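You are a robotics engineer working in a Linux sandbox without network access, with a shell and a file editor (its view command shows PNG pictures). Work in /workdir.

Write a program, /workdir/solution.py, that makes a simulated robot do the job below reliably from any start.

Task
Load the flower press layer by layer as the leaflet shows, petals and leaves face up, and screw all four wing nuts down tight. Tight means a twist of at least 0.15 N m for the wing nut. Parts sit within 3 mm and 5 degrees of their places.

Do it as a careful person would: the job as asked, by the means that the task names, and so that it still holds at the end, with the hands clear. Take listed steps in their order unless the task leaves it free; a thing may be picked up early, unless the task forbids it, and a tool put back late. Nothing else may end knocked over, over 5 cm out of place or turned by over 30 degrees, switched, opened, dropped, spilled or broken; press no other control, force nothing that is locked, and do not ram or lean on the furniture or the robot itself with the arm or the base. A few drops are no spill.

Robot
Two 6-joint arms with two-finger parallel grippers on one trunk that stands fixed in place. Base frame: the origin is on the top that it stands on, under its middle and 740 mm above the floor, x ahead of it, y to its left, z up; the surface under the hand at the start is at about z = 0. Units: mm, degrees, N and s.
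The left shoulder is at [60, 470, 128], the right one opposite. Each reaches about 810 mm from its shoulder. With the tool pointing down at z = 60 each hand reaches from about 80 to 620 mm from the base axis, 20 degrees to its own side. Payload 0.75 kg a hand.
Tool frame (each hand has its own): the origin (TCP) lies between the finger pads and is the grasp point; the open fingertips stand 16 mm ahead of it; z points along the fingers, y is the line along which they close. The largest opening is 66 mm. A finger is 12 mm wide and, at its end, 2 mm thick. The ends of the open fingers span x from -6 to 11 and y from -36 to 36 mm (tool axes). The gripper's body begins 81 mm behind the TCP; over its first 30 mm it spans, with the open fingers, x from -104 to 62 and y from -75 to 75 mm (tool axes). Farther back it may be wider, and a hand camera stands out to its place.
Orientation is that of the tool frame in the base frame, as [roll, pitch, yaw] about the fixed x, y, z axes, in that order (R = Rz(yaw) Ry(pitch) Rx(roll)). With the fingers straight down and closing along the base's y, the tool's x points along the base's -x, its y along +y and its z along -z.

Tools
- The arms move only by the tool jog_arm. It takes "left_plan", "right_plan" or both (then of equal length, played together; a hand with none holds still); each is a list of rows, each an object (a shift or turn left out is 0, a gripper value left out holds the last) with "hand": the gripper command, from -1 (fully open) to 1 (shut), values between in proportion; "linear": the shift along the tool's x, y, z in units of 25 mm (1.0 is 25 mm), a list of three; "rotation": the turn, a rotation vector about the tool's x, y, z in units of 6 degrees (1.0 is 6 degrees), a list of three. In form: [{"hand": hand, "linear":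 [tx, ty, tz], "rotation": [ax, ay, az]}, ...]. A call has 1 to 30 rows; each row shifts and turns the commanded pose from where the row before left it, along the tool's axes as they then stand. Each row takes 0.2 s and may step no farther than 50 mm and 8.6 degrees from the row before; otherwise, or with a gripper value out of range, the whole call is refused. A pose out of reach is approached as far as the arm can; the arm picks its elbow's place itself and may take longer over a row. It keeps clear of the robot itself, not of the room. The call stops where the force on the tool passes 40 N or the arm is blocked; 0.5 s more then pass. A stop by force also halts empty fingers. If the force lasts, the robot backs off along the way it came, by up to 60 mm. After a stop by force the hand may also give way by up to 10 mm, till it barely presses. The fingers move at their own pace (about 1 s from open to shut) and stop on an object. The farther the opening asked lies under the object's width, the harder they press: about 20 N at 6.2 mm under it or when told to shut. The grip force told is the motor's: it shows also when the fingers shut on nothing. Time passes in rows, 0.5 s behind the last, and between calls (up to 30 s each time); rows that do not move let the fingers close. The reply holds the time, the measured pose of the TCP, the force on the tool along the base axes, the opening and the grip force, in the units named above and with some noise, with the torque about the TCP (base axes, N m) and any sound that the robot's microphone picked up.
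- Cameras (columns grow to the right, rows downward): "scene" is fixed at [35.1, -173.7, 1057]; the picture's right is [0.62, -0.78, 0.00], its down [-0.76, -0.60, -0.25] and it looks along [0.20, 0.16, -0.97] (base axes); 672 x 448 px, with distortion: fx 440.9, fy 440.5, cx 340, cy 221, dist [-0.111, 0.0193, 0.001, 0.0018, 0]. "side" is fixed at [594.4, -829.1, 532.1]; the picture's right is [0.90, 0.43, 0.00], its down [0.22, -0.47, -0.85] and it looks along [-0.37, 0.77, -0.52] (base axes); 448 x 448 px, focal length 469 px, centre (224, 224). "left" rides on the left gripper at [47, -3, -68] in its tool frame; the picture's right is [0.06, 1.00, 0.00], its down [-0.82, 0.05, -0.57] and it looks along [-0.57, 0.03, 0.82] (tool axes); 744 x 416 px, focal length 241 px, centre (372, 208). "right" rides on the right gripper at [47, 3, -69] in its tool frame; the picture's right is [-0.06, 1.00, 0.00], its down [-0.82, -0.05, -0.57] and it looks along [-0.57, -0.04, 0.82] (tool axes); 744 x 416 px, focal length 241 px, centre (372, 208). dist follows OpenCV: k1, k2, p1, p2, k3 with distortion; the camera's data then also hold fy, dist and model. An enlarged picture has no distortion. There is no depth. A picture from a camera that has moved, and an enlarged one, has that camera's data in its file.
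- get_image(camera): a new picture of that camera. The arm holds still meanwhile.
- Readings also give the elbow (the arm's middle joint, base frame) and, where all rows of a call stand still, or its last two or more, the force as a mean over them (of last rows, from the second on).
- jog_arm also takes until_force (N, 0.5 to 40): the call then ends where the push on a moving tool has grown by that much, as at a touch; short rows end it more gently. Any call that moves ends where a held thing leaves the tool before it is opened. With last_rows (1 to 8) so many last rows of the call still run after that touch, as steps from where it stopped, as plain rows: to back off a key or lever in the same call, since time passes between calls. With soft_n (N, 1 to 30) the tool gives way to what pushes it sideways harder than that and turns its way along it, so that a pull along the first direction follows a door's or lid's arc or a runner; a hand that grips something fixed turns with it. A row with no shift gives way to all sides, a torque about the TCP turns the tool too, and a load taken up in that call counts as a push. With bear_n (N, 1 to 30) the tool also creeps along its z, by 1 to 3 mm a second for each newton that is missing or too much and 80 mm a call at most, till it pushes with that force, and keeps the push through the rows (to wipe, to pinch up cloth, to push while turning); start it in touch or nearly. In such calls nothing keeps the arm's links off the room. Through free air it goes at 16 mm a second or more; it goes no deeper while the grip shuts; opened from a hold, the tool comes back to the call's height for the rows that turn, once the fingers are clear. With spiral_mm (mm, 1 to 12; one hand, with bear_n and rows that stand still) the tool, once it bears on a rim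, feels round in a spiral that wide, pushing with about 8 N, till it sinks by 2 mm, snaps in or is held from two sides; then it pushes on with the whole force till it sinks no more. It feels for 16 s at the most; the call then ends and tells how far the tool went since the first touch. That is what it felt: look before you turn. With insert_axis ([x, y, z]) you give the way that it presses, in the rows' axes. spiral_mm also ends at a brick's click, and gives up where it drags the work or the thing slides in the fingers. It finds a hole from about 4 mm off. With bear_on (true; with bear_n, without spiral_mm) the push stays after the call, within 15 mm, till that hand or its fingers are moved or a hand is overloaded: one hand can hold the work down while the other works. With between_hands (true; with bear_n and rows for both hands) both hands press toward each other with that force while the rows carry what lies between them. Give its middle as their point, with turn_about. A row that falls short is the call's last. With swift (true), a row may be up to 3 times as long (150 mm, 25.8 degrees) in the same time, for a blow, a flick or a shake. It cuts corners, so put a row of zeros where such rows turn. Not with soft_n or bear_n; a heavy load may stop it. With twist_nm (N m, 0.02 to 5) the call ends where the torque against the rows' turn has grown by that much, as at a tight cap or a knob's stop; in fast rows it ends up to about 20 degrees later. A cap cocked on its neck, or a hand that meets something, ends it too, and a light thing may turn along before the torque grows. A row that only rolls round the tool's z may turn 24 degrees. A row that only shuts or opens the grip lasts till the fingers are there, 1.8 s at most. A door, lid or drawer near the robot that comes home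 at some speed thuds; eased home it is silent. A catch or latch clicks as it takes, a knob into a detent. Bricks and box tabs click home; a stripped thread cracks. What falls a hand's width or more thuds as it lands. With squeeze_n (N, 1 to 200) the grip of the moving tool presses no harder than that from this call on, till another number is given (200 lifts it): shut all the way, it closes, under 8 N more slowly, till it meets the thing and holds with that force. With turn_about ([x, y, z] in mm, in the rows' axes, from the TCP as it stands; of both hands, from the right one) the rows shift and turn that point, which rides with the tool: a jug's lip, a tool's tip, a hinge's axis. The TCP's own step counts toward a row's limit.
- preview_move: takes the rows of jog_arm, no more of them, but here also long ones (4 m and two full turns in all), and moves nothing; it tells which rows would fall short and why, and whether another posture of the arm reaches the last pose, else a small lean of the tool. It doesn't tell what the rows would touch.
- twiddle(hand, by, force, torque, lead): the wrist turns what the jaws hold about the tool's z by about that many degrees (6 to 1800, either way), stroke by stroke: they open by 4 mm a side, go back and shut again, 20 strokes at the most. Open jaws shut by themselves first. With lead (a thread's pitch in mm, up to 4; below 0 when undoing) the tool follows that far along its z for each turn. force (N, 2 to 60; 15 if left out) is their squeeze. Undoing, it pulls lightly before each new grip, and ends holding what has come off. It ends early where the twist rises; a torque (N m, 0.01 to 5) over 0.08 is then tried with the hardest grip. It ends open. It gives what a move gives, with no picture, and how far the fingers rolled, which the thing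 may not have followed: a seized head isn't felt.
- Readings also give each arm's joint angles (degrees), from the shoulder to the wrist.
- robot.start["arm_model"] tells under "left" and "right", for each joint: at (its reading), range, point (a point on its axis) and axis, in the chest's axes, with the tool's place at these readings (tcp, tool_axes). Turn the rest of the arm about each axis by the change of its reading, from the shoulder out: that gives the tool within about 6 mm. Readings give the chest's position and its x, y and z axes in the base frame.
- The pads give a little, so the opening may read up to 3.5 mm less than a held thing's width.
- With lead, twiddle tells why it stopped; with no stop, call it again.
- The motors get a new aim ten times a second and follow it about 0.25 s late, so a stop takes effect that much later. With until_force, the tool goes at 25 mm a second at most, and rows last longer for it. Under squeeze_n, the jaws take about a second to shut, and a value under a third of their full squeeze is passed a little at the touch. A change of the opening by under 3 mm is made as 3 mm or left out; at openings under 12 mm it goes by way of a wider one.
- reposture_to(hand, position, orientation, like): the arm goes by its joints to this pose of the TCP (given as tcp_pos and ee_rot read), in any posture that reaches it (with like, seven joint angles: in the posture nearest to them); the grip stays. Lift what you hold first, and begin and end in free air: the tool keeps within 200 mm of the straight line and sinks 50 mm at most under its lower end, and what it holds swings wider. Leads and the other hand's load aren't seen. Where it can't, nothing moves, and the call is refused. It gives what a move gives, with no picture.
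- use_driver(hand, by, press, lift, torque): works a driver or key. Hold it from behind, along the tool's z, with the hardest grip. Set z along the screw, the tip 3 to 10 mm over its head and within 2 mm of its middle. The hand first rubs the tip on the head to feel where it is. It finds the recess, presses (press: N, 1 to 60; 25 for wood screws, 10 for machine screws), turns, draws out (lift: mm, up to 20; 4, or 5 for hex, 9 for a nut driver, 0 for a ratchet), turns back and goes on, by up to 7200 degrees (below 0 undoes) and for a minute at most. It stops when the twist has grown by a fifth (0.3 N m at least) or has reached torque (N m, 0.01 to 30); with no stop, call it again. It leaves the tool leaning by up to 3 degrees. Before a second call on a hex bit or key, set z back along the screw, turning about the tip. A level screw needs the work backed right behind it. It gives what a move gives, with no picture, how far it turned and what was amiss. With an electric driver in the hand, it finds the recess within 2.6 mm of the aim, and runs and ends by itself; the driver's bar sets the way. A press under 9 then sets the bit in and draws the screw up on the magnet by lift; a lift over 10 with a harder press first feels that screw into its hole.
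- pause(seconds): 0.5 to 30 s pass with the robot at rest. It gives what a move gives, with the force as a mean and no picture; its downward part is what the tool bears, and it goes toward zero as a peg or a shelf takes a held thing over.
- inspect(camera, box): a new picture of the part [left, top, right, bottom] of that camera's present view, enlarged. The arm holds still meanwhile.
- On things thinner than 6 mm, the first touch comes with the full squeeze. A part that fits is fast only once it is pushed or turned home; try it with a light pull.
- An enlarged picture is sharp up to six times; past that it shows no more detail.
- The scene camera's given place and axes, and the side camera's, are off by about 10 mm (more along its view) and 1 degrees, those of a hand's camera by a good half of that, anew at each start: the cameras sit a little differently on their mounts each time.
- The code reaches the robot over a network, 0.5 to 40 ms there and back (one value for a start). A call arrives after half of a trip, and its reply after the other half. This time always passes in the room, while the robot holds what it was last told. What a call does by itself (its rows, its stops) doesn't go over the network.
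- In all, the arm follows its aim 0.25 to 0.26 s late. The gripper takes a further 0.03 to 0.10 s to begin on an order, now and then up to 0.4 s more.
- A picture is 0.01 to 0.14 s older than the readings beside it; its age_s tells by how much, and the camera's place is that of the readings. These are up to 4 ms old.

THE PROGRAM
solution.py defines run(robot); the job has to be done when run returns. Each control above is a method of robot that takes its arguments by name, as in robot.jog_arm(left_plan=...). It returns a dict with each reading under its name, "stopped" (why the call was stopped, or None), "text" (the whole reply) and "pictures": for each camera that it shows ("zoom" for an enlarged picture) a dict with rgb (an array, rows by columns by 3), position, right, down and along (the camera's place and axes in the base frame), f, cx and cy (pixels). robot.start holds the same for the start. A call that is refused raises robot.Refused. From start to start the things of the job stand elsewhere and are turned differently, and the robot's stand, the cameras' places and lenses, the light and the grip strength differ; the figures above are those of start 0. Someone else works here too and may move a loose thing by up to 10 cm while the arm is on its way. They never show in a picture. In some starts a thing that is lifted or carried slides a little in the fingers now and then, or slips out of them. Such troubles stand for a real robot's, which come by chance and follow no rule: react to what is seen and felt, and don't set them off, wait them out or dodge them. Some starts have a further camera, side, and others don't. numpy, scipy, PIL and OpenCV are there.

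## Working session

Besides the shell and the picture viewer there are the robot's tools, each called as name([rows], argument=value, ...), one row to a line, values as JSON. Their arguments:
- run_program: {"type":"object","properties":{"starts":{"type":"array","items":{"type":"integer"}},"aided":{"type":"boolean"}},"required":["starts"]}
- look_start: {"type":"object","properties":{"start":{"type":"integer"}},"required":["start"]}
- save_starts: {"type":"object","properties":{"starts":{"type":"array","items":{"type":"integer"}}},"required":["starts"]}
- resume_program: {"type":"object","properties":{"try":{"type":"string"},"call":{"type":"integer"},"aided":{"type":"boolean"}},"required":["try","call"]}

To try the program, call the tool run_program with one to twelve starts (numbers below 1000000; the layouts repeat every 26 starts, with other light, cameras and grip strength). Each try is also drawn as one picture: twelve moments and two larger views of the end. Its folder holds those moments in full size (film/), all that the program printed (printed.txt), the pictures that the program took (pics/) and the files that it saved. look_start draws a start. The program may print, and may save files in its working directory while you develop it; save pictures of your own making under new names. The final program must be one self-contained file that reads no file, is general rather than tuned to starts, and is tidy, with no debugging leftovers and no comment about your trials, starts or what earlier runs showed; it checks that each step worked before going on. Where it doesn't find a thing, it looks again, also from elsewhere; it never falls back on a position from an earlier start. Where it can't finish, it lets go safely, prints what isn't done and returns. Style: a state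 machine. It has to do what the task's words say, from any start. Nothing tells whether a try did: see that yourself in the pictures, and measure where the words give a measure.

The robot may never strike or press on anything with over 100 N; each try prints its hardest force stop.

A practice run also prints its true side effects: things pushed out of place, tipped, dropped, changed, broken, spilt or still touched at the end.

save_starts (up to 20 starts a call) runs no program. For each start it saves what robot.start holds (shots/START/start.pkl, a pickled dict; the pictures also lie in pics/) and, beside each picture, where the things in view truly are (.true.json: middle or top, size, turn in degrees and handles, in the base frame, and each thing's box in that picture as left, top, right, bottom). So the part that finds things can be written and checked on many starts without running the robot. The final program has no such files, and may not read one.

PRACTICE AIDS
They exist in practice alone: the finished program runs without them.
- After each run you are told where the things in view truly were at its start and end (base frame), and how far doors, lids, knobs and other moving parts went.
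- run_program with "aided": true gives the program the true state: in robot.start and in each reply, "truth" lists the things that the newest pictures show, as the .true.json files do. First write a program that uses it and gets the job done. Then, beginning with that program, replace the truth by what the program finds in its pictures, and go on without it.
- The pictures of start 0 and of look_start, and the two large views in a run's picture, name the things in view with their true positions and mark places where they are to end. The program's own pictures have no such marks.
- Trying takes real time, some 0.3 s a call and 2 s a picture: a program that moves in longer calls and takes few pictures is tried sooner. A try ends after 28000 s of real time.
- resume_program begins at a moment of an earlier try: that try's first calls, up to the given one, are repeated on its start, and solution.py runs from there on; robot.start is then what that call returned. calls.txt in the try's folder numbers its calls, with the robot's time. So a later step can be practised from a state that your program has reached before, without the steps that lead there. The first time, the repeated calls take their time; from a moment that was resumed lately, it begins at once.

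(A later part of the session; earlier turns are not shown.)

```bash
cd /workdir && cat src/e_b_arm.py src/f_find.py
```

```text
# ---------------------------------------------------------------------------
# Moving an arm and looking with its camera
# ---------------------------------------------------------------------------
class Trouble(Exception):
    """A step did not work."""


def camera_of(picture):
    pose = shift(*picture["position"])
    pose[:3, :3] = Rotation.from_matrix(np.c_[picture["right"], picture["down"], picture["along"]]).as_matrix()
    return pose


def eased(count):
    """Shares of a way, row by row, that begin and end gently."""
    share = np.arange(1, count + 1) / count
    return share ** 2 * (3 - 2 * share)


class Arm:
    """One arm. Its aim is the joint angles last commanded. The joints trail the
    aim by a lag, which is steady as long as the tool keeps going down; so every
    exact move comes from above. Its load is the part that it carries, and its
    hold that part's pose in the tool's frame."""

    APPROACH = (0.6, 1, 1, 0.65, 0.35, 0.15, 0.04, 0, 0)
    USUAL_LAG = np.array([0, 0.5, 0, 0, 0.2, 0])

    def __init__(self, robot, side, room):
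        self.robot, self.side, self.room = robot, side, room
        self.opening = OPEN
        self.load, self.hold = None, None
        self.lag = self.USUAL_LAG
        self.read(robot.start)
        self.aim, self.aim_known = self.joints - self.lag, False
        picture = robot.get_image(camera=side)["pictures"][side]
        self.body = Body(side, inverse(forward(side, self.joints)[0]) @ camera_of(picture))
        self.lens = picture["f"], np.array([picture["cx"], picture["cy"]]), np.flip(picture["rgb"].shape[:2])

    def read(self, reply):
        told = shift(*reply[self.side + "_tcp_pos"])
        told[:3, :3] = Rotation.from_euler("xyz", reply[self.side + "_ee_rot"], degrees=True).as_matrix()
        self.joints = backward(self.side, told)
        if self.joints is None:
            self.joints = np.delete(reply[self.side + "_joint angles"], 2)
        self.gap = reply[self.side + "_finger_gap"]
        self.force = np.array(reply[self.side + "_wrist_force"])
        self.torque = np.array(reply[self.side + "_torque"])

    @property
    def tool(self):
        return self.body.tool(self.joints)

    @property
    def goal(self):
        return self.body.tool(self.aim + self.lag)

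    @property
    def carried(self):
        """The pose of the load."""
        return self.tool @ self.hold

    def solve(self, tool):
        """The readings for a tool pose; None where the arm cannot take it."""
        joints = self.body.joints(tool)
        if joints is None or (joints < JOINT_LOW[self.side]).any() or (joints > JOINT_HIGH).any():
            return None
        return joints

    def effort(self, tool, gap=OPEN, floor=0):
        """How ill a tool pose suits the arm and the room; infinite if it is out of reach."""
        joints = self.solve(tool)
        if joints is None:
            return np.inf
        return (strain(joints) + 5 * self.room.intrusion(carry(tool, HAND_POINTS), 4)
                + 3 * self.room.crowding(carry(tool, finger_points(gap)), floor))

    def need(self, tool):
        joints = self.solve(tool)
        if joints is None:
            raise Trouble(f"the {self.side} arm cannot reach {np.rint(tool[:3, 3])}")
        return joints

    def send(self, aims, **options):
        """Plays joint aims, a row for each. Returns why the arm stopped short, or None."""
        rows = []
        for aim in aims:
            whole = to_twist(inverse(forward(self.side, self.aim)[0]) @ forward(self.side, aim)[0])
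            only_roll = abs(aim - self.aim)[:5].max() < 1e-9
            count = 1 + int(max(np.linalg.norm(whole[:3]) / 46, np.linalg.norm(whole[3:]) / DEG / (23 if only_roll else 8.2)))
            for joints in np.linspace(self.aim, aim, count + 1)[1:]:
                step = to_twist(inverse(forward(self.side, self.aim)[0]) @ forward(self.side, joints)[0])
                rows.append({"hand": float(1 - 2 * self.opening / OPEN), "linear": (step[:3] / 25).round(6).tolist(),
                             "rotation": (step[3:] / DEG / 6).round(6).tolist()})
                self.aim = joints
        for first in range(0, len(rows), 30):
            reply = self.robot.jog_arm(**{self.side + "_plan": rows[first:first + 30]}, **options)
            self.read(reply)
            if reply["stopped"] or abs(self.joints - self.aim).max() > 6:
                self.aim, self.aim_known = self.joints, False
                return reply["stopped"] or "the arm fell short"
        return None

    def play(self, aims):
        stopped = self.send(aims)
        if stopped:
            raise Trouble(stopped)

    def renew_aim(self):
        """A stop leaves the commanded pose uncertain; in free air it is set anew."""
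        if not self.aim_known:
            told = forward(self.side, self.aim)[0]
            try:
                self.read(self.robot.reposture_to(
                    hand=self.side, position=told[:3, 3].tolist(), like=np.insert(self.aim, 2, 0).tolist(),
                    orientation=Rotation.from_matrix(told[:3, :3]).as_euler("xyz", degrees=True).tolist()))
                self.aim_known = True
            except self.robot.Refused:
                pass

    def line(self, tool, pace):
        """Aims along a straight line to a tool pose, at about so many mm a row."""
        first = self.goal
        way, swing = tool[:3, 3] - first[:3, 3], to_twist(inverse(first) @ tool) * [0, 0, 0, 1, 1, 1]
        count = 3 + int(max(np.linalg.norm(way) / pace, np.linalg.norm(swing) / DEG / 5))
        aims = []
        for share in eased(count):
            joints = self.body.joints(shift(*way * share) @ first @ from_twist(swing * share))
            if joints is None or joints[2] < JOINT_LOW[self.side][2] - 8:
                break
            aims.append(joints - self.lag)
        return aims or [self.aim]

    def rise(self, height, pace=25):
        """Lifts the tool straight up to a height, or as far as the arm allows."""
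        if self.tool[2, 3] < height - 8:
            self.play(self.line(shift(z=height + 8 - self.goal[2, 3]) @ self.goal, pace))
            self.renew_aim()

    def swing(self, joints, rest=0):
        """Goes by the joints, which bows the way upward and outward."""
        target = joints - self.lag
        poses = [forward(self.side, aim)[0] for aim in np.linspace(self.aim, target, 7)]
        steps = np.array([to_twist(inverse(a) @ b) for a, b in zip(poses, poses[1:])])
        count = 3 + int(6 * max(np.linalg.norm(steps[:, :3], axis=1).max() / 30,
                                np.linalg.norm(steps[:, 3:], axis=1).max() / DEG / 5.4))
        legs = 1 + count // 28
        for end in np.linspace(self.aim, target, legs + 1)[1:]:
            aims = self.aim + np.outer(eased(min(28, count // legs + 2 * (legs > 1))), end - self.aim)
            self.play(list(aims) + [end] * (rest if np.allclose(end, target) else 0))

    def raised(self, joints, height):
        """The joints with the tool at a height or above; where the arm is too short, it tips back."""
        tool = self.body.tool(joints)
        lift = height - tool[2, 3]
        if lift <= 0:
            return joints
        above = self.solve(shift(z=lift) @ tool)
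        return joints - [0, lift / apart(tool, SHOULDERS[self.side]) / DEG, 0, 0, 0, 0] if above is None else above

    def route(self, joints):
        """The lowest way to some joints on which hand and load are clear of all things."""
        points = [HAND_POINTS, finger_points(self.gap)[::3]]
        if self.load:
            corners = carry(self.hold, self.load.shape.corners)
            points += [np.linspace(corners, corners.mean(0), 4).reshape(-1, 3)]
        points, here = np.vstack(points), self.aim + self.lag
        hub = np.array([35, 0, 90, 0, 90, 0.0])
        hubs = [np.r_[hub[:5], roll] for roll in (here[5], joints[5])]
        best = np.inf, None
        for height, by_hub in itertools.product((40, 60, 80, 100, 120, 145, 170, 200, 240), (False, True)):
            detour = height / 20 + 12 * by_hub
            if detour < best[0]:
                stops = [self.raised(here, height), *hubs * by_hub, self.raised(joints, height)]
                way = np.vstack([np.linspace(a, b, 2 + int(abs((b - a) * [3, 3, 3, 1, 1, 1]).max() / 7))
                                 for a, b in zip(stops, stops[1:])])
                worst = max(self.room.intrusion(carry(self.body.tool(q), points), 16) for q in way)
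                best = min(best, (detour + 2 * worst, stops), key=lambda option: option[0])
        return best[1]

    def travel(self, tool):
        """Goes to a tool pose, over all things on the way, and comes to rest."""
        joints = self.need(tool)
        stops = self.route(joints)
        self.rise(self.body.tool(stops[0])[2, 3])
        self.renew_aim()
        self.lag = self.USUAL_LAG
        for stop in stops[1:]:
            if min(abs(stop - joints).max(), abs(stop - self.aim - self.lag).max()) > 0.5:
                self.swing(stop)
        self.swing(joints, rest=2)
        self.lag = (self.joints - self.aim) * [0, 1, 1, 0, 1, 0]

    def settle(self, tool, tolerance=0.7, tries=6):
        """Comes down to a tool pose again and again, learning the lag, till it is there."""
        joints = self.need(tool)
        above = self.solve(shift(z=32) @ tool)
        lift = np.zeros(6) if above is None else above - joints
        lift[1] = min(lift[1], -2.5)
        for attempt in range(tries):
            self.play([joints - self.lag + lift * share for share in self.APPROACH])
            lag, miss = self.joints - self.aim, self.tool[:3, 3] - tool[:3, 3]
            if np.hypot(*miss[:2]) < tolerance and abs(miss[2]) < 3:
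                break
            self.lag = self.lag + (lag - self.lag) * (0.5 if attempt else 0.8)
        self.lag = lag

    def lower(self, tool, pace=9, **options):
        """Goes on down to a tool pose. Returns why it stopped short, or None."""
        aims = self.line(tool, pace)
        return self.send(aims + aims[-1:], **options)

    def grip(self, opening, **options):
        self.opening = opening
        return self.send([self.aim], **options)

    def shoot(self, points=None, box=None):
        """A picture: the whole view, a box of it, or the part around some points."""
        focal, middle, size = self.lens
        if points is not None:
            seen = carry(inverse(self.tool @ self.body.mount), points)
            pixels = np.clip(seen[:, :2] / np.maximum(seen[:, 2:], 20) * focal + middle, 0, size)
            half = np.clip(max(np.ptp(pixels, axis=0) / size), 1 / 6, 1) * size / 2
            centre = np.clip((pixels.min(0) + pixels.max(0)) / 2, half, size - half)
            box = np.r_[centre - half, centre + half] if half[0] < 0.45 * size[0] else None
        if box is None:
            picture = self.robot.get_image(camera=self.side)["pictures"][self.side]
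        else:
            picture = self.robot.inspect(camera=self.side, box=[float(v) for v in box])["pictures"]["zoom"]
        shot = Shot(picture, self.joints, self.tool @ self.body.mount)
        shot.cover(fingers(self.gap, True), self.tool, 1)
        return shot

    def shoot_at(self, shape, pose, margin):
        """A picture of a thing and of a margin around it."""
        corners = carry(pose, shape.corners)
        return self.shoot(np.vstack([corners + offset for offset in at_height(rectangle(margin, margin), 0)]))

    def viewpoint(self, point, yaw, lean, distance):
        """The tool pose that has a point in the middle of the camera's free field."""
        tool = pointing_down(yaw, lean)
        return shift(*(point - carry(tool @ self.body.mount, np.array([0, -0.45, 0.893]) * distance))) @ tool


# ---------------------------------------------------------------------------
# Finding things in a picture
# ---------------------------------------------------------------------------
def outline_points(outline, pitch):
    """Points along a convex outline about the origin, with their outward normals."""
    outline = outline[np.argsort(np.arctan2(outline[:, 1], outline[:, 0]))]
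    points, normals = [], []
    for first, last in zip(outline, np.roll(outline, -1, axis=0)):
        length = np.linalg.norm(last - first)
        count = max(1, round(length / pitch))
        points += [first + (last - first) * (k + 0.5) / count for k in range(count)]
        normals += [np.arctan2(first[0] - last[0], last[1] - first[1]) / DEG] * count
    return np.array(points), np.array(normals)


def hunt(shot, outline, z, blur, warm, count):
    """The likeliest level poses of an outline at a height, anywhere in a picture.
    With warm, only edges count that are warmer in colour on their inside."""
    cell, size, border, step = 2.5, 320, 36, 5
    corner = shot.point(np.flip(shot.clear.shape) / 2, z)[:2] - size * cell / 2
    colours, seen = shot.top_view(corner, (size, size), cell, z)
    seen = cv2.erode(seen.astype(np.float32), np.ones((3, 3)))
    slopes = np.gradient(cv2.GaussianBlur(colours, (0, 0), 0.6), axis=(0, 1))
    if warm:
        slopes = [slope[..., 1:2] - slope[..., :1] for slope in slopes]
    width = 2 * round(blur / cell) + 1
    edges = []
    for c, s in circle(1, 360 // step).astype(np.float32):
        across, along = c * slopes[0] + s * slopes[1], c * slopes[1] - s * slopes[0]
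        strength = np.maximum(across[..., 0], 0) if warm else np.linalg.norm(across, axis=2)
        strength = np.maximum(strength - 1.5 * np.linalg.norm(along, axis=2), 0) * seen
        strength = cv2.dilate(strength / (strength + 0.04), np.ones((width, width)))
        edges.append(cv2.blur(strength, (width, width)) * seen)
    points, normals = outline_points(outline, 9)
    inner = size - 2 * border
    yaws = np.arange(0, 180, step)
    scores = np.zeros((len(yaws), inner, inner), np.float32)
    for score, yaw in zip(scores, yaws):
        cells = np.rint(points @ turn(2, yaw)[:2, :2].T / cell).astype(int) + border
        for (i, j), normal in zip(cells, normals):
            score += edges[round((normal + yaw) / step) % len(edges)][i:i + inner, j:j + inner]
    best, poses = scores.max(0) / len(points), []
    while len(poses) < count and best.max() > 0.25:
        i, j = np.unravel_index(best.argmax(), best.shape)
        poses.append(level(*(corner + (np.array([i, j]) + border) * cell), 0, yaws[scores[:, i, j].argmax()]))
        cv2.circle(best, (int(j), int(i)), round(40 / cell), 0, -1)
    return poses


def best_fit(fits, enough=0.9):
    """The best of some fits, which are made only till one is good enough."""
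    best = None
    for fit in fits:
        if best is None or fit.score > best.score:
            best = fit
        if best.score > enough:
            break
    return best


def fit_wood(shot, shape, guess, telling, rough):
    """Fits the press or the board, whose telling solids have to show. With rough,
    the camera may be off by several degrees."""
    def attempt(x, z):
        doubt = (20, 10, 4, 8) if rough else (8, 2, 0.7, 5)
        fit = Fit(shot, shape, guess @ shift(x, 0, z), 10, 5, doubt, warm=True)
        fit = Fit(shot, shape, fit.pose, 4, 2, doubt)
        fit.score = fit.score and min(fit.score, fit.share(telling) + 0.1)
        return fit

    return best_fit((attempt(x, z) for z in (0, -14, 14)[:1 + 2 * rough] for x in (0, -8, 8)), 0.85)


def specks(shot, things):
    """The places of small things on the mat."""
    covered = off_mat(shot) & shot.clear
    for thing in things:
        covered &= 1 - shot.silhouette(thing.shape, thing.pose, shot.focal / 100)
    covered = cv2.morphologyEx(cv2.morphologyEx(covered, cv2.MORPH_OPEN, disc(1)), cv2.MORPH_CLOSE, disc(3))
    _, _, boxes, middles = cv2.connectedComponentsWithStats(covered)
    for (left, top, width, height, area), middle in zip(boxes[1:], middles[1:]):
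        point = shot.point(middle, 6)
        scale = carry(inverse(shot.camera), point)[2] / shot.focal
        whole = shot.clear[max(0, top - 8):top + height + 8, max(0, left - 8):left + width + 8].all()
        if whole and 70 < area * scale ** 2 < 900 and max(width, height) * scale < 50:
            yield point


def fit_small_part(shot, point):
    """The collar or wing nut at a point, however it lies, and how sure that is."""
    x, y = point[:2]
    guesses = [(COLLAR, level(x, y, 0, 0))] + [(NUT, level(x, y, 0, yaw)) for yaw in range(0, 180, 30)]
    guesses += [(NUT, lying(x, y, heading) @ shift(z=-8)) for heading in range(0, 360, 30)]
    fits = []
    for kind, guess in guesses:
        doubt = (4, 1.5, 7 if tilt_of(guess) else 0.5, 12 if kind is NUT else 0.1)
        fit = Fit(shot, kind.shape, guess, 5, 15 * (kind is NUT), doubt)
        fits.append((fit.score, Part(kind, fit.pose)))
    return max(fits, key=lambda pair: pair[0])


def colour_of_mat(shot):
    return np.median(shot.colours[(off_mat(shot) == 0) & (shot.clear > 0)], axis=0)


def tints(shot, view, points, mat):
    """How much redder and bluer than the mat some points of a thing are."""
    points = carry(view, points)
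    colours = shot.sample(shot.pixels(points)[None])[0][shot.shows(points)] - mat
    return colours[:, [0, 2]] - colours[:, [1]]


def kind_of_sheet(fit, mat):
    """Tells the sheets apart by the tint of their border, and by whether petals or leaves show."""
    border = tints(fit.shot, fit.view, at_height(outline_points(SHEET * 0.88, 5)[0], 3), mat)
    middle = tints(fit.shot, fit.view, lattice(3, (3, -50, 50, -12, 12), (3, -50, 50, -12, 12)), mat)
    if min(len(border), len(middle)) < 20:
        return None
    tint = np.median(border, axis=0)
    flowered = (np.linalg.norm(middle - tint, axis=1) > 0.12).mean() > 0.25
    fit.looks = np.r_[tint, (np.linalg.norm(middle - tint, axis=1) > 0.12).mean()]
    known = {PINK: (0.47, 0.07), GREEN: (0.13, -0.18), WHITE: (0.25, 0.03)} if flowered else {
        CARD: (0.47, -0.32), PAD: (0.25, 0.05)}
    kind = min(known, key=lambda kind: np.linalg.norm(tint - known[kind]))
    return kind if np.linalg.norm(tint - known[kind]) < 0.17 else None
```

```bash
cd /workdir && cat src/g_plan.py && sed -n 1,330p src/h_job.py
```

```text
# ---------------------------------------------------------------------------
# Choosing among ways to do a thing, and where the press should stand
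# ---------------------------------------------------------------------------
PLANK_EDGE = at_height(np.vstack([PLANK, outline_points(PLANK, 12)[0]]), 0)


def easiest(options, effort, limit=80):
    """Of options (bias, choice), the choice with the least bias plus effort."""
    least, best = limit, None
    for bias, choice in sorted(options, key=lambda option: option[0]):
        if bias >= least:
            break
        cost = bias + effort(choice)
        if cost < least:
            least, best = cost, choice
    if best is None:
        raise Trouble("there is no room for the hand")
    return best


def awkwardness(pose, with_left):
    """By how many mm the press stands too far for exact work, or too near the mast."""
    studs = carry(pose, at_height(STUDS, 0))
    cost = (max(0, max(apart(stud, SHOULDERS["right"]) for stud in studs) - 510)
            + 3 * max(0, 175 - min(apart(stud, MAST) for stud in studs)))
    if with_left:
        cost += min(max(0, apart(carry(pose, [75 * end, 0, 0]), SHOULDERS["left"]) - 515)
                    + 3 * max(0, 75 - apart(carry(pose, [170 * end, 0, 0]), MAST)) for end in (1, -1))
    return cost


def stations(pose, with_left):
    """Options (bias, pose) for a better place for the press."""
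    present = awkwardness(pose, with_left)
    for x, y, swing in itertools.product(range(180, 361, 15), range(-200, 21, 15), range(-90, 91, 15)):
        station = level(x, y, 0, yaw_of(pose) + swing)
        cost = awkwardness(station, with_left)
        if cost < present - 5:
            yield cost + apart(station, pose) / 60 + abs(swing) / 30, station


def slide(first, last):
    """The poses on a straight way from one level pose to another."""
    way, swing = last[:2, 3] - first[:2, 3], wrap(yaw_of(last) - yaw_of(first))
    shares = np.r_[0, eased(4 + int((np.linalg.norm(way) + abs(swing)) / 7))]
    return [shift(*way * share) @ first @ turn(2, swing * share) for share in shares]


def in_the_way(part, path):
    """Whether a part is too near the press somewhere on a path."""
    points = carry(part.pose, PLANK_EDGE if part.kind is BOARD else part.shape.corners)
    return any(np.maximum(abs(carry(inverse(pose), points)[:, :2]) - PLANK[1], 0).sum(1).min() < 16 for pose in path)


def drag_effort(arm, path, grip):
    """How hard it is for an arm to keep a grip on the press along a path."""
    tools = [pose @ grip for pose in path[::len(path) // 4] + path[-1:]]
    effort = max(arm.effort(tool, floor=STUD_TOP + 1) for tool in tools)
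    if effort < np.inf and abs(np.diff([arm.solve(tool)[5] for tool in tools])).max() > 120:
        return np.inf
    return effort


def plan_drag(press, arms, parts, with_left):
    """The best way to drag the press to a better place: its path, the parts in
    the way, the arm and its grip on two studs. None if there is no way."""
    room, plans = arms[0].room, {}
    margin = min(14, room.at(room.space, carry(press.pose, PLANK_EDGE)).min() - 1)
    grips = [(abs(lean) / 10, (arm, shift(x) @ pinch(press.top + 11, yaw, lean, 4)))
             for arm in arms for x in STUDS[:2, 0] for yaw in (0, 180) for lean in (0, 20, -15)]
    grips = [(bias, (arm, grip)) for bias, (arm, grip) in grips if arm.effort(press.pose @ grip, floor=STUD_TOP + 1) < 45]

    def effort(station):
        path = slide(press.pose, station)
        if not grips or min(room.at(room.space, carry(pose, PLANK_EDGE)).min() for pose in path) < margin:
            return np.inf
        blocking = [part for part in parts if in_the_way(part, path[len(path) // 5::2] + path[-1:])]
        cost, (arm, grip) = min(((bias + drag_effort(arm, path, grip) / 2, (arm, grip)) for bias, (arm, grip) in grips),
                                key=lambda pair: pair[0])
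        plans[id(station)] = path, blocking, arm, grip
        return cost + 4 * len(blocking)

    try:
        return plans[id(easiest(stations(press.pose, with_left), effort, 300))]
    except Trouble:
        return None


# ---------------------------------------------------------------------------
# The job
# ---------------------------------------------------------------------------
SURE = 0.6
PARKING = {"left": shift(335, 470, 260) @ pointing_down(0), "right": shift(290, -520, 260) @ pointing_down(0)}
LOOKOUTS = {"left": [(200, 130), (400, 130), (400, 330), (200, 330)],
            "right": [(280, -170), (250, 50), (440, 20), (450, -170), (450, -400), (280, -400), (110, -330), (110, -130)]}
FREE_FIELD = (186, 0, 558, 208)
WRIST_ROLL = np.array([0, 0, 0, 0, 0, 1.0])
PITCH = 1.0
TIGHT = 0.3


class State(enum.Enum):
    PREPARE = enum.auto()
    CHOOSE = enum.auto()
    FIND_PRESS = enum.auto()
    CALIBRATE = enum.auto()
    SURVEY = enum.auto()
    MOVE_PRESS = enum.auto()
    SIGHT_PRESS = enum.auto()
    LAY_LAYER = enum.auto()
    SET_COLLAR = enum.auto()
    STAND_NUT = enum.auto()
    START_NUT = enum.auto()
    RUN_DOWN = enum.auto()
    TIGHTEN = enum.auto()
    RECOVER = enum.auto()
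    FINISH = enum.auto()
    DONE = enum.auto()


class Job:
    """A state machine. Each state is the method of its name and returns the next
    state; a step that does not work raises Trouble, which leads to RECOVER."""

    def __init__(self, robot):
        self.robot, self.room, self.press, self.parts = robot, Room(), Press(), []
        self.left, self.right = Arm(robot, "left", self.room), Arm(robot, "right", self.room)
        self.arm = self.right
        self.calibration = Calibration([self.left.body, self.right.body])
        self.calibrated, self.surveyed, self.mat = set(), set(), {}
        self.press_found, self.sighted_by = False, None
        self.drags_left, self.searches, self.troubles = 5, 0, []
        self.loose, self.tight = [], set()
        self.origin = None
        self.state = State.PREPARE

    def run(self):
        while self.state is not State.DONE:
            try:
                self.state = getattr(self, self.state.name.lower())()
            except (Trouble, self.robot.Refused) as trouble:
                self.state = self.after(trouble)

    def after(self, trouble):
        print(f"{self.state.name}: {trouble}")
        progress = len(self.press.layers) + len(self.press.collars) + len(self.press.nuts)
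        self.troubles.append(progress)
        if self.state is State.FINISH:
            return State.DONE
        return State.RECOVER if self.troubles.count(progress) < 8 else State.FINISH

    # -- The states ---------------------------------------------------------

    def prepare(self):
        """Parks the arms, and finds from the fingers how each camera sits."""
        for arm in (self.right, self.left):
            arm.opening = 40
            arm.travel(PARKING[arm.side])
            shot = arm.shoot(box=(272, 104, 472, 216))
            shot.clear[3:-3, 3:-3] = 1
            fit = Fit(shot, fingers(arm.gap), arm.tool, 10, 0, (8, 8, 0.6, 0.6))
            fit = Fit(shot, fingers(arm.gap), fit.pose, 2, 0, (8, 8, 0.6, 0.6))
            if fit.score > 0.7:
                self.calibration.add(arm.body, fit, False)
            arm.grip(OPEN)
        return State.CHOOSE

    def choose(self):
        """Takes the first thing that is still to be done."""
        press = self.press
        self.mind()
        if not self.press_found:
            return State.FIND_PRESS
        sheets_left = press.wanted in SHEETS
        misplaced = self.drags_left and not press.collars and awkwardness(press.pose, sheets_left) > (
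            25 if press.layers else 8)
        with_left = sheets_left and (press.pose[1, 3] > 0 or not misplaced)
        for arm in [self.right] + [self.left] * bool(with_left):
            if arm not in self.surveyed:
                self.use(arm)
                return State.SURVEY if arm in self.calibrated else State.CALIBRATE
        if misplaced:
            return State.MOVE_PRESS
        self.use(self.left if sheets_left else self.right)
        if press.wanted:
            return State.LAY_LAYER if self.sighted_by is self.arm else State.SIGHT_PRESS
        if len(press.collars) < 4:
            return State.SET_COLLAR
        if self.loose:
            return State.RUN_DOWN
        if len(press.nuts) < 4:
            return State.STAND_NUT if self.next_part(NUT).lies else State.START_NUT
        return State.TIGHTEN if len(self.tight) < 4 else State.FINISH

    def find_press(self):
        """Looks for the press where it was last, and then all over the table."""
        press = self.press
        places = [] if press.pose is None else [(self.arm, press.pose[:2, 3])]
        for arm, place in places + [(self.right, place) for place in self.lookouts("right")]:
            self.use(arm)
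            rough = arm not in self.calibrated
            guesses = hunt(self.overlook(place), PLANK, press.top - 7, 7, True, 3)
            if press.pose is not None:
                guesses = [guess @ turn(2, 180 * (abs(wrap(yaw_of(guess) - yaw_of(press.pose))) > 90))
                           for guess in guesses]
            for guess in guesses:
                shot = arm.shoot_at(press.shape, guess, 30)
                fit = fit_wood(shot, press.shape, guess, [0, 1] if press.collars else range(2, 6), rough)
                if fit.score > 0.72 and (press.layers or fit.score > fit_wood(shot, BOARD.shape, guess, [1], rough).score):
                    press.pose = level(*fit.pose[:2, 3], 0, yaw_of(fit.pose))
                    if not press.layers:
                        self.calibration.new_place(press.pose)
                        self.calibration.add(arm.body, fit, True)
                        press.pose = self.calibration.places[-1]
                    self.press_found, self.sighted_by = True, None
                    return State.CHOOSE
        raise Trouble("the press is not to be seen")

    def calibrate(self):
        """Looks at the bare base from the postures that tell most about the arm's errors."""
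        arm, calibration = self.arm, self.calibration
        views = []
        for yaw, lean, distance in itertools.product(range(-180, 180, 30), (-10, 5, 20, 35), (230, 320, 420)):
            tool = arm.viewpoint(carry(self.press.pose, [0, 0, 30]), yaw, lean, distance)
            if tool[2, 3] > 130 and arm.effort(tool) < 22 and not self.room.intrusion(carry(tool, HAND_POINTS), 30):
                views.append((tool, distance))
        misses = 0
        while calibration.count(arm.body) < 8:
            if misses > 2 or not views:
                raise Trouble("the views of the base do not agree")
            count, base = calibration.count(arm.body), calibration.places[-1]
            gains = [calibration.gain(arm.body, arm.body.joints(tool), distance) if count > 1
                     else -abs(distance - 320) - abs(arm.body.joints(tool)[[3, 5]]).sum() for tool, distance in views]
            arm.travel(views.pop(np.argmax(gains))[0])
            shot = arm.shoot_at(BASE, base, 12 if count > 2 else 40)
            if count > 2:
                fit = Fit(shot, BASE, base, 6, 2, (6, 4, 1.5, 2))
            else:
                fit = fit_wood(shot, BASE, Fit(shot, BASE, base, 30, 8, (20, 10, 4, 8), warm=True).pose, range(2, 6), True)
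            if fit.score > 0.72:
                calibration.add(arm.body, fit, True)
            misses += calibration.count(arm.body) <= count
        self.press.pose = calibration.places[-1]
        self.calibrated.add(arm)
        return State.CHOOSE

    def survey(self):
        """Finds the parts on this arm's side, and where the table is free."""
        arm = self.arm
        others = [part for part in self.parts if (part.kind in SHEETS) == (arm is self.right)]
        shots, found = [], []
        for place in self.lookouts(arm.side):
            shots.append(self.overlook(place))
            if arm is self.left:
                self.find_sheets(shots[-1], found)
            else:
                self.find_board(shots[-1], found)
                self.find_small_parts(shots[-1], found)
        self.parts = others + found
        for shot in shots:
            self.room.carve(shot, [self.press] + [part for part in self.parts if part.kind not in SHEETS])
        self.room.build()
        self.surveyed.add(arm)
        return State.CHOOSE

    def move_press(self):
        """Drags the press by two studs to where the arms work well, after clearing its way."""
        press = self.press
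        plan = plan_drag(press, [arm for arm in (self.right, self.left) if arm in self.calibrated],
                         [part for part in self.parts if part.kind not in SHEETS], press.wanted in SHEETS)
        if plan is None:
            self.drags_left = 0
            return State.CHOOSE
        path, blocking, arm, grip = plan
        if blocking:
            self.use(self.right)
            self.set_aside(blocking[0], path)
            return State.CHOOSE
        self.use(arm)
        self.drags_left -= 1
        hover = shift(z=STUD_TOP - press.top + 2)
        arm.opening = OPEN
        arm.travel(shift(z=20) @ hover @ press.pose @ grip)
        for slack in (8, 2, 2):
            self.sight(slack)
            if slack > 2 or apart(arm.tool, press.pose @ grip) > 1:
                arm.settle(hover @ press.pose @ grip, 0.7)
        self.go_down(press.pose @ grip)
        arm.grip(0, squeeze_n=200)
        if arm.gap < 55:
            raise Trouble("the fingers missed the studs")
        held = inverse(press.pose) @ arm.goal
        aims = [arm.body.joints(shift(z=press.pose[2, 3] - pose[2, 3]) @ pose @ held) - arm.lag
                for pose in slide(press.pose, path[-1])]
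        self.press_found = False
        try:
            arm.play(aims)
        finally:
            press.pose = levelled(arm.tool @ inverse(grip))
        arm.play([arm.joints - arm.lag])
        arm.grip(OPEN)
        arm.rise(130)
        return State.CHOOSE

    def sight_press(self):
        """Measures the press from the posture in which the next layer will be laid,
        and counts that layer if it is there already."""
        arm, press, kind = self.arm, self.press, self.press.wanted
        arm.opening = kind.opening
        arm.travel(self.seat(kind) @ shift(z=STUD_TOP + 28) @ layer_grip(kind))
        self.sight(5)
        place = press.pose @ shift(z=press.top)
        fit = self.spot(kind.shape, place, 3, (2, 1.5, 1, 2), 2)
        if kind is BOARD:
            there = fit.score > SURE and fit.share([1]) > SURE
        else:
            there = fit.score > SURE and kind_of_sheet(fit, self.mat[arm]) is kind
        miss = to_twist(inverse(place) @ fit.pose)
        if there and np.linalg.norm(miss[:3]) < 3.5:
            press.layers.append(kind)
            self.parts = [part for part in self.parts if apart(part.pose, place) > 20]
        elif any(apart(part.pose, place) < 5 for part in self.parts):
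            raise Trouble(f"the {kind.name} does not lie in its place")
        self.sighted_by = arm if (press.wanted in SHEETS) == (kind in SHEETS) else None
        return State.CHOOSE

    def lay_layer(self):
        """Takes the next sheet or the board, and lets it down between or over the studs."""
        arm, press, kind = self.arm, self.press, self.press.wanted
        part, grip, seat = self.next_part(kind), layer_grip(kind), self.seat(kind)
        self.sighted_by = None
        self.mind(part)
        part.pose = easiest([(0, part.frame @ turn(2, flip)) for flip in (0, 180)],
                            lambda frame: arm.effort(frame @ grip, kind.opening, Room.CLUTTER))
        self.pick(part, grip)
        over = seat @ shift(z=STUD_TOP + 30)
        arm.travel(easiest([(0, over @ shift(y=side) @ grip) for side in (-100, 100)],
                           lambda tool: arm.effort(tool) + apart(tool, arm.tool) / 50))
        self.check_load()
        fit = self.spot(press.shape, press.pose, 5, (3, 2, 0.7, 2), 2)
        if fit.score < 0.45 or apart(fit.pose, press.pose) > 3.5:
            raise Trouble("the press is not where it was")
        arm.travel(over @ grip)
        for _ in range(3):
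            self.line_up(seat @ shift(z=STUD_TOP + 8), grip)
            if self.thread(seat @ shift(z=STUD_TOP - 10)):
                break
            arm.rise(arm.tool[2, 3] + 25, 8)
        else:
            raise Trouble(f"the {kind.name} catches on the studs")
        jut = -carry(inverse(arm.hold), finger_points(arm.gap))[:, 2].min()
        self.go_down(seat @ shift(z=press.top + (-2 if kind is BOARD else 1.5 + max(0, jut))) @ inverse(arm.hold), 6)
        self.let_go(seat @ shift(z=press.top))
        return State.SIGHT_PRESS

    def set_collar(self):
        arm, press = self.arm, self.press
        number = min(set(range(4)) - press.collars)
        part = self.next_part(COLLAR)
        self.pick(part, self.choose_grip(part))
        facing = turn(2, easiest([(0, yaw) for yaw in range(0, 360, 15)], lambda yaw: abs(arm.body.joints(
            press.stud(number) @ level(0, 0, STUD_TOP, yaw) @ inverse(arm.hold))[5]) / 20 + arm.effort(
            press.stud(number) @ level(0, 0, press.top + 4, yaw) @ inverse(arm.hold), COLLAR.opening)))
        arm.travel(press.stud(number) @ shift(z=STUD_TOP + 35) @ facing @ inverse(arm.hold))
        self.check_load()
        self.sight(5)
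        for _ in range(3):
            arm.settle(press.stud(number) @ shift(z=STUD_TOP + 7) @ facing @ inverse(arm.hold), 0.6)
            if self.thread(press.stud(number) @ shift(z=press.top + 4) @ facing):
                break
            arm.rise(arm.tool[2, 3] + 25, 8)
        else:
            raise Trouble("the collar catches on the stud")
        place = press.stud(number) @ shift(z=press.top)
        self.let_go(place)
        arm.rise(110)
        fit = self.spot(COLLAR.shape, place, 3, (2, 2, 0.5, 0.1), 0)
        if fit.score < SURE or np.linalg.norm(fit.pose[:3, 3] - place[:3, 3]) > 3:
            raise Trouble("the collar is not on its stud")
        press.collars.add(number)
        self.parts.remove(part)
        return State.CHOOSE

    def stand_nut(self):
        self.set_aside(self.next_part(NUT), [self.press.pose])
        return State.CHOOSE

    def start_nut(self):
        """Sets an upright nut on a stud and turns it till the thread has taken it."""
        arm, press = self.arm, self.press
        number = min(set(range(4)) - set(press.nuts))
        part = self.next_part(NUT)
        self.pick(part, self.choose_grip(part))
        for _ in range(3):
            facing = turn(2, min(range(0, 360, 5), key=lambda yaw: abs(110 + arm.body.joints(
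                press.stud(number) @ level(0, 0, STUD_TOP, yaw) @ inverse(arm.hold))[5])))
            arm.travel(press.stud(number) @ shift(z=STUD_TOP + 40) @ facing @ inverse(arm.hold))
            self.check_load()
            self.sight(5)
            foot = press.stud(number)
            for height in (28, 14):
                arm.settle(foot @ shift(z=STUD_TOP + height) @ facing @ inverse(arm.hold), 0.8)
                foot = self.spot_stud(foot)
            self.check_load()
            tool = foot @ shift(z=STUD_TOP + 6) @ facing @ inverse(arm.hold)
            arm.settle(tool, 0.4)
            self.go_down(shift(z=-10) @ tool, 3)
            self.roll(160, 12)
            self.check_load()
            seated = carry(inverse(foot), arm.carried[:3, 3])
            if np.hypot(*seated[:2]) < 2.5 and STUD_TOP - 5 < seated[2] < STUD_TOP - 1.3:
                press.nuts[number] = inverse(press.pose) @ levelled(arm.carried)
                self.loose.append(number)
                self.parts.remove(part)
                arm.load = None
                arm.grip(NUT.opening)
```

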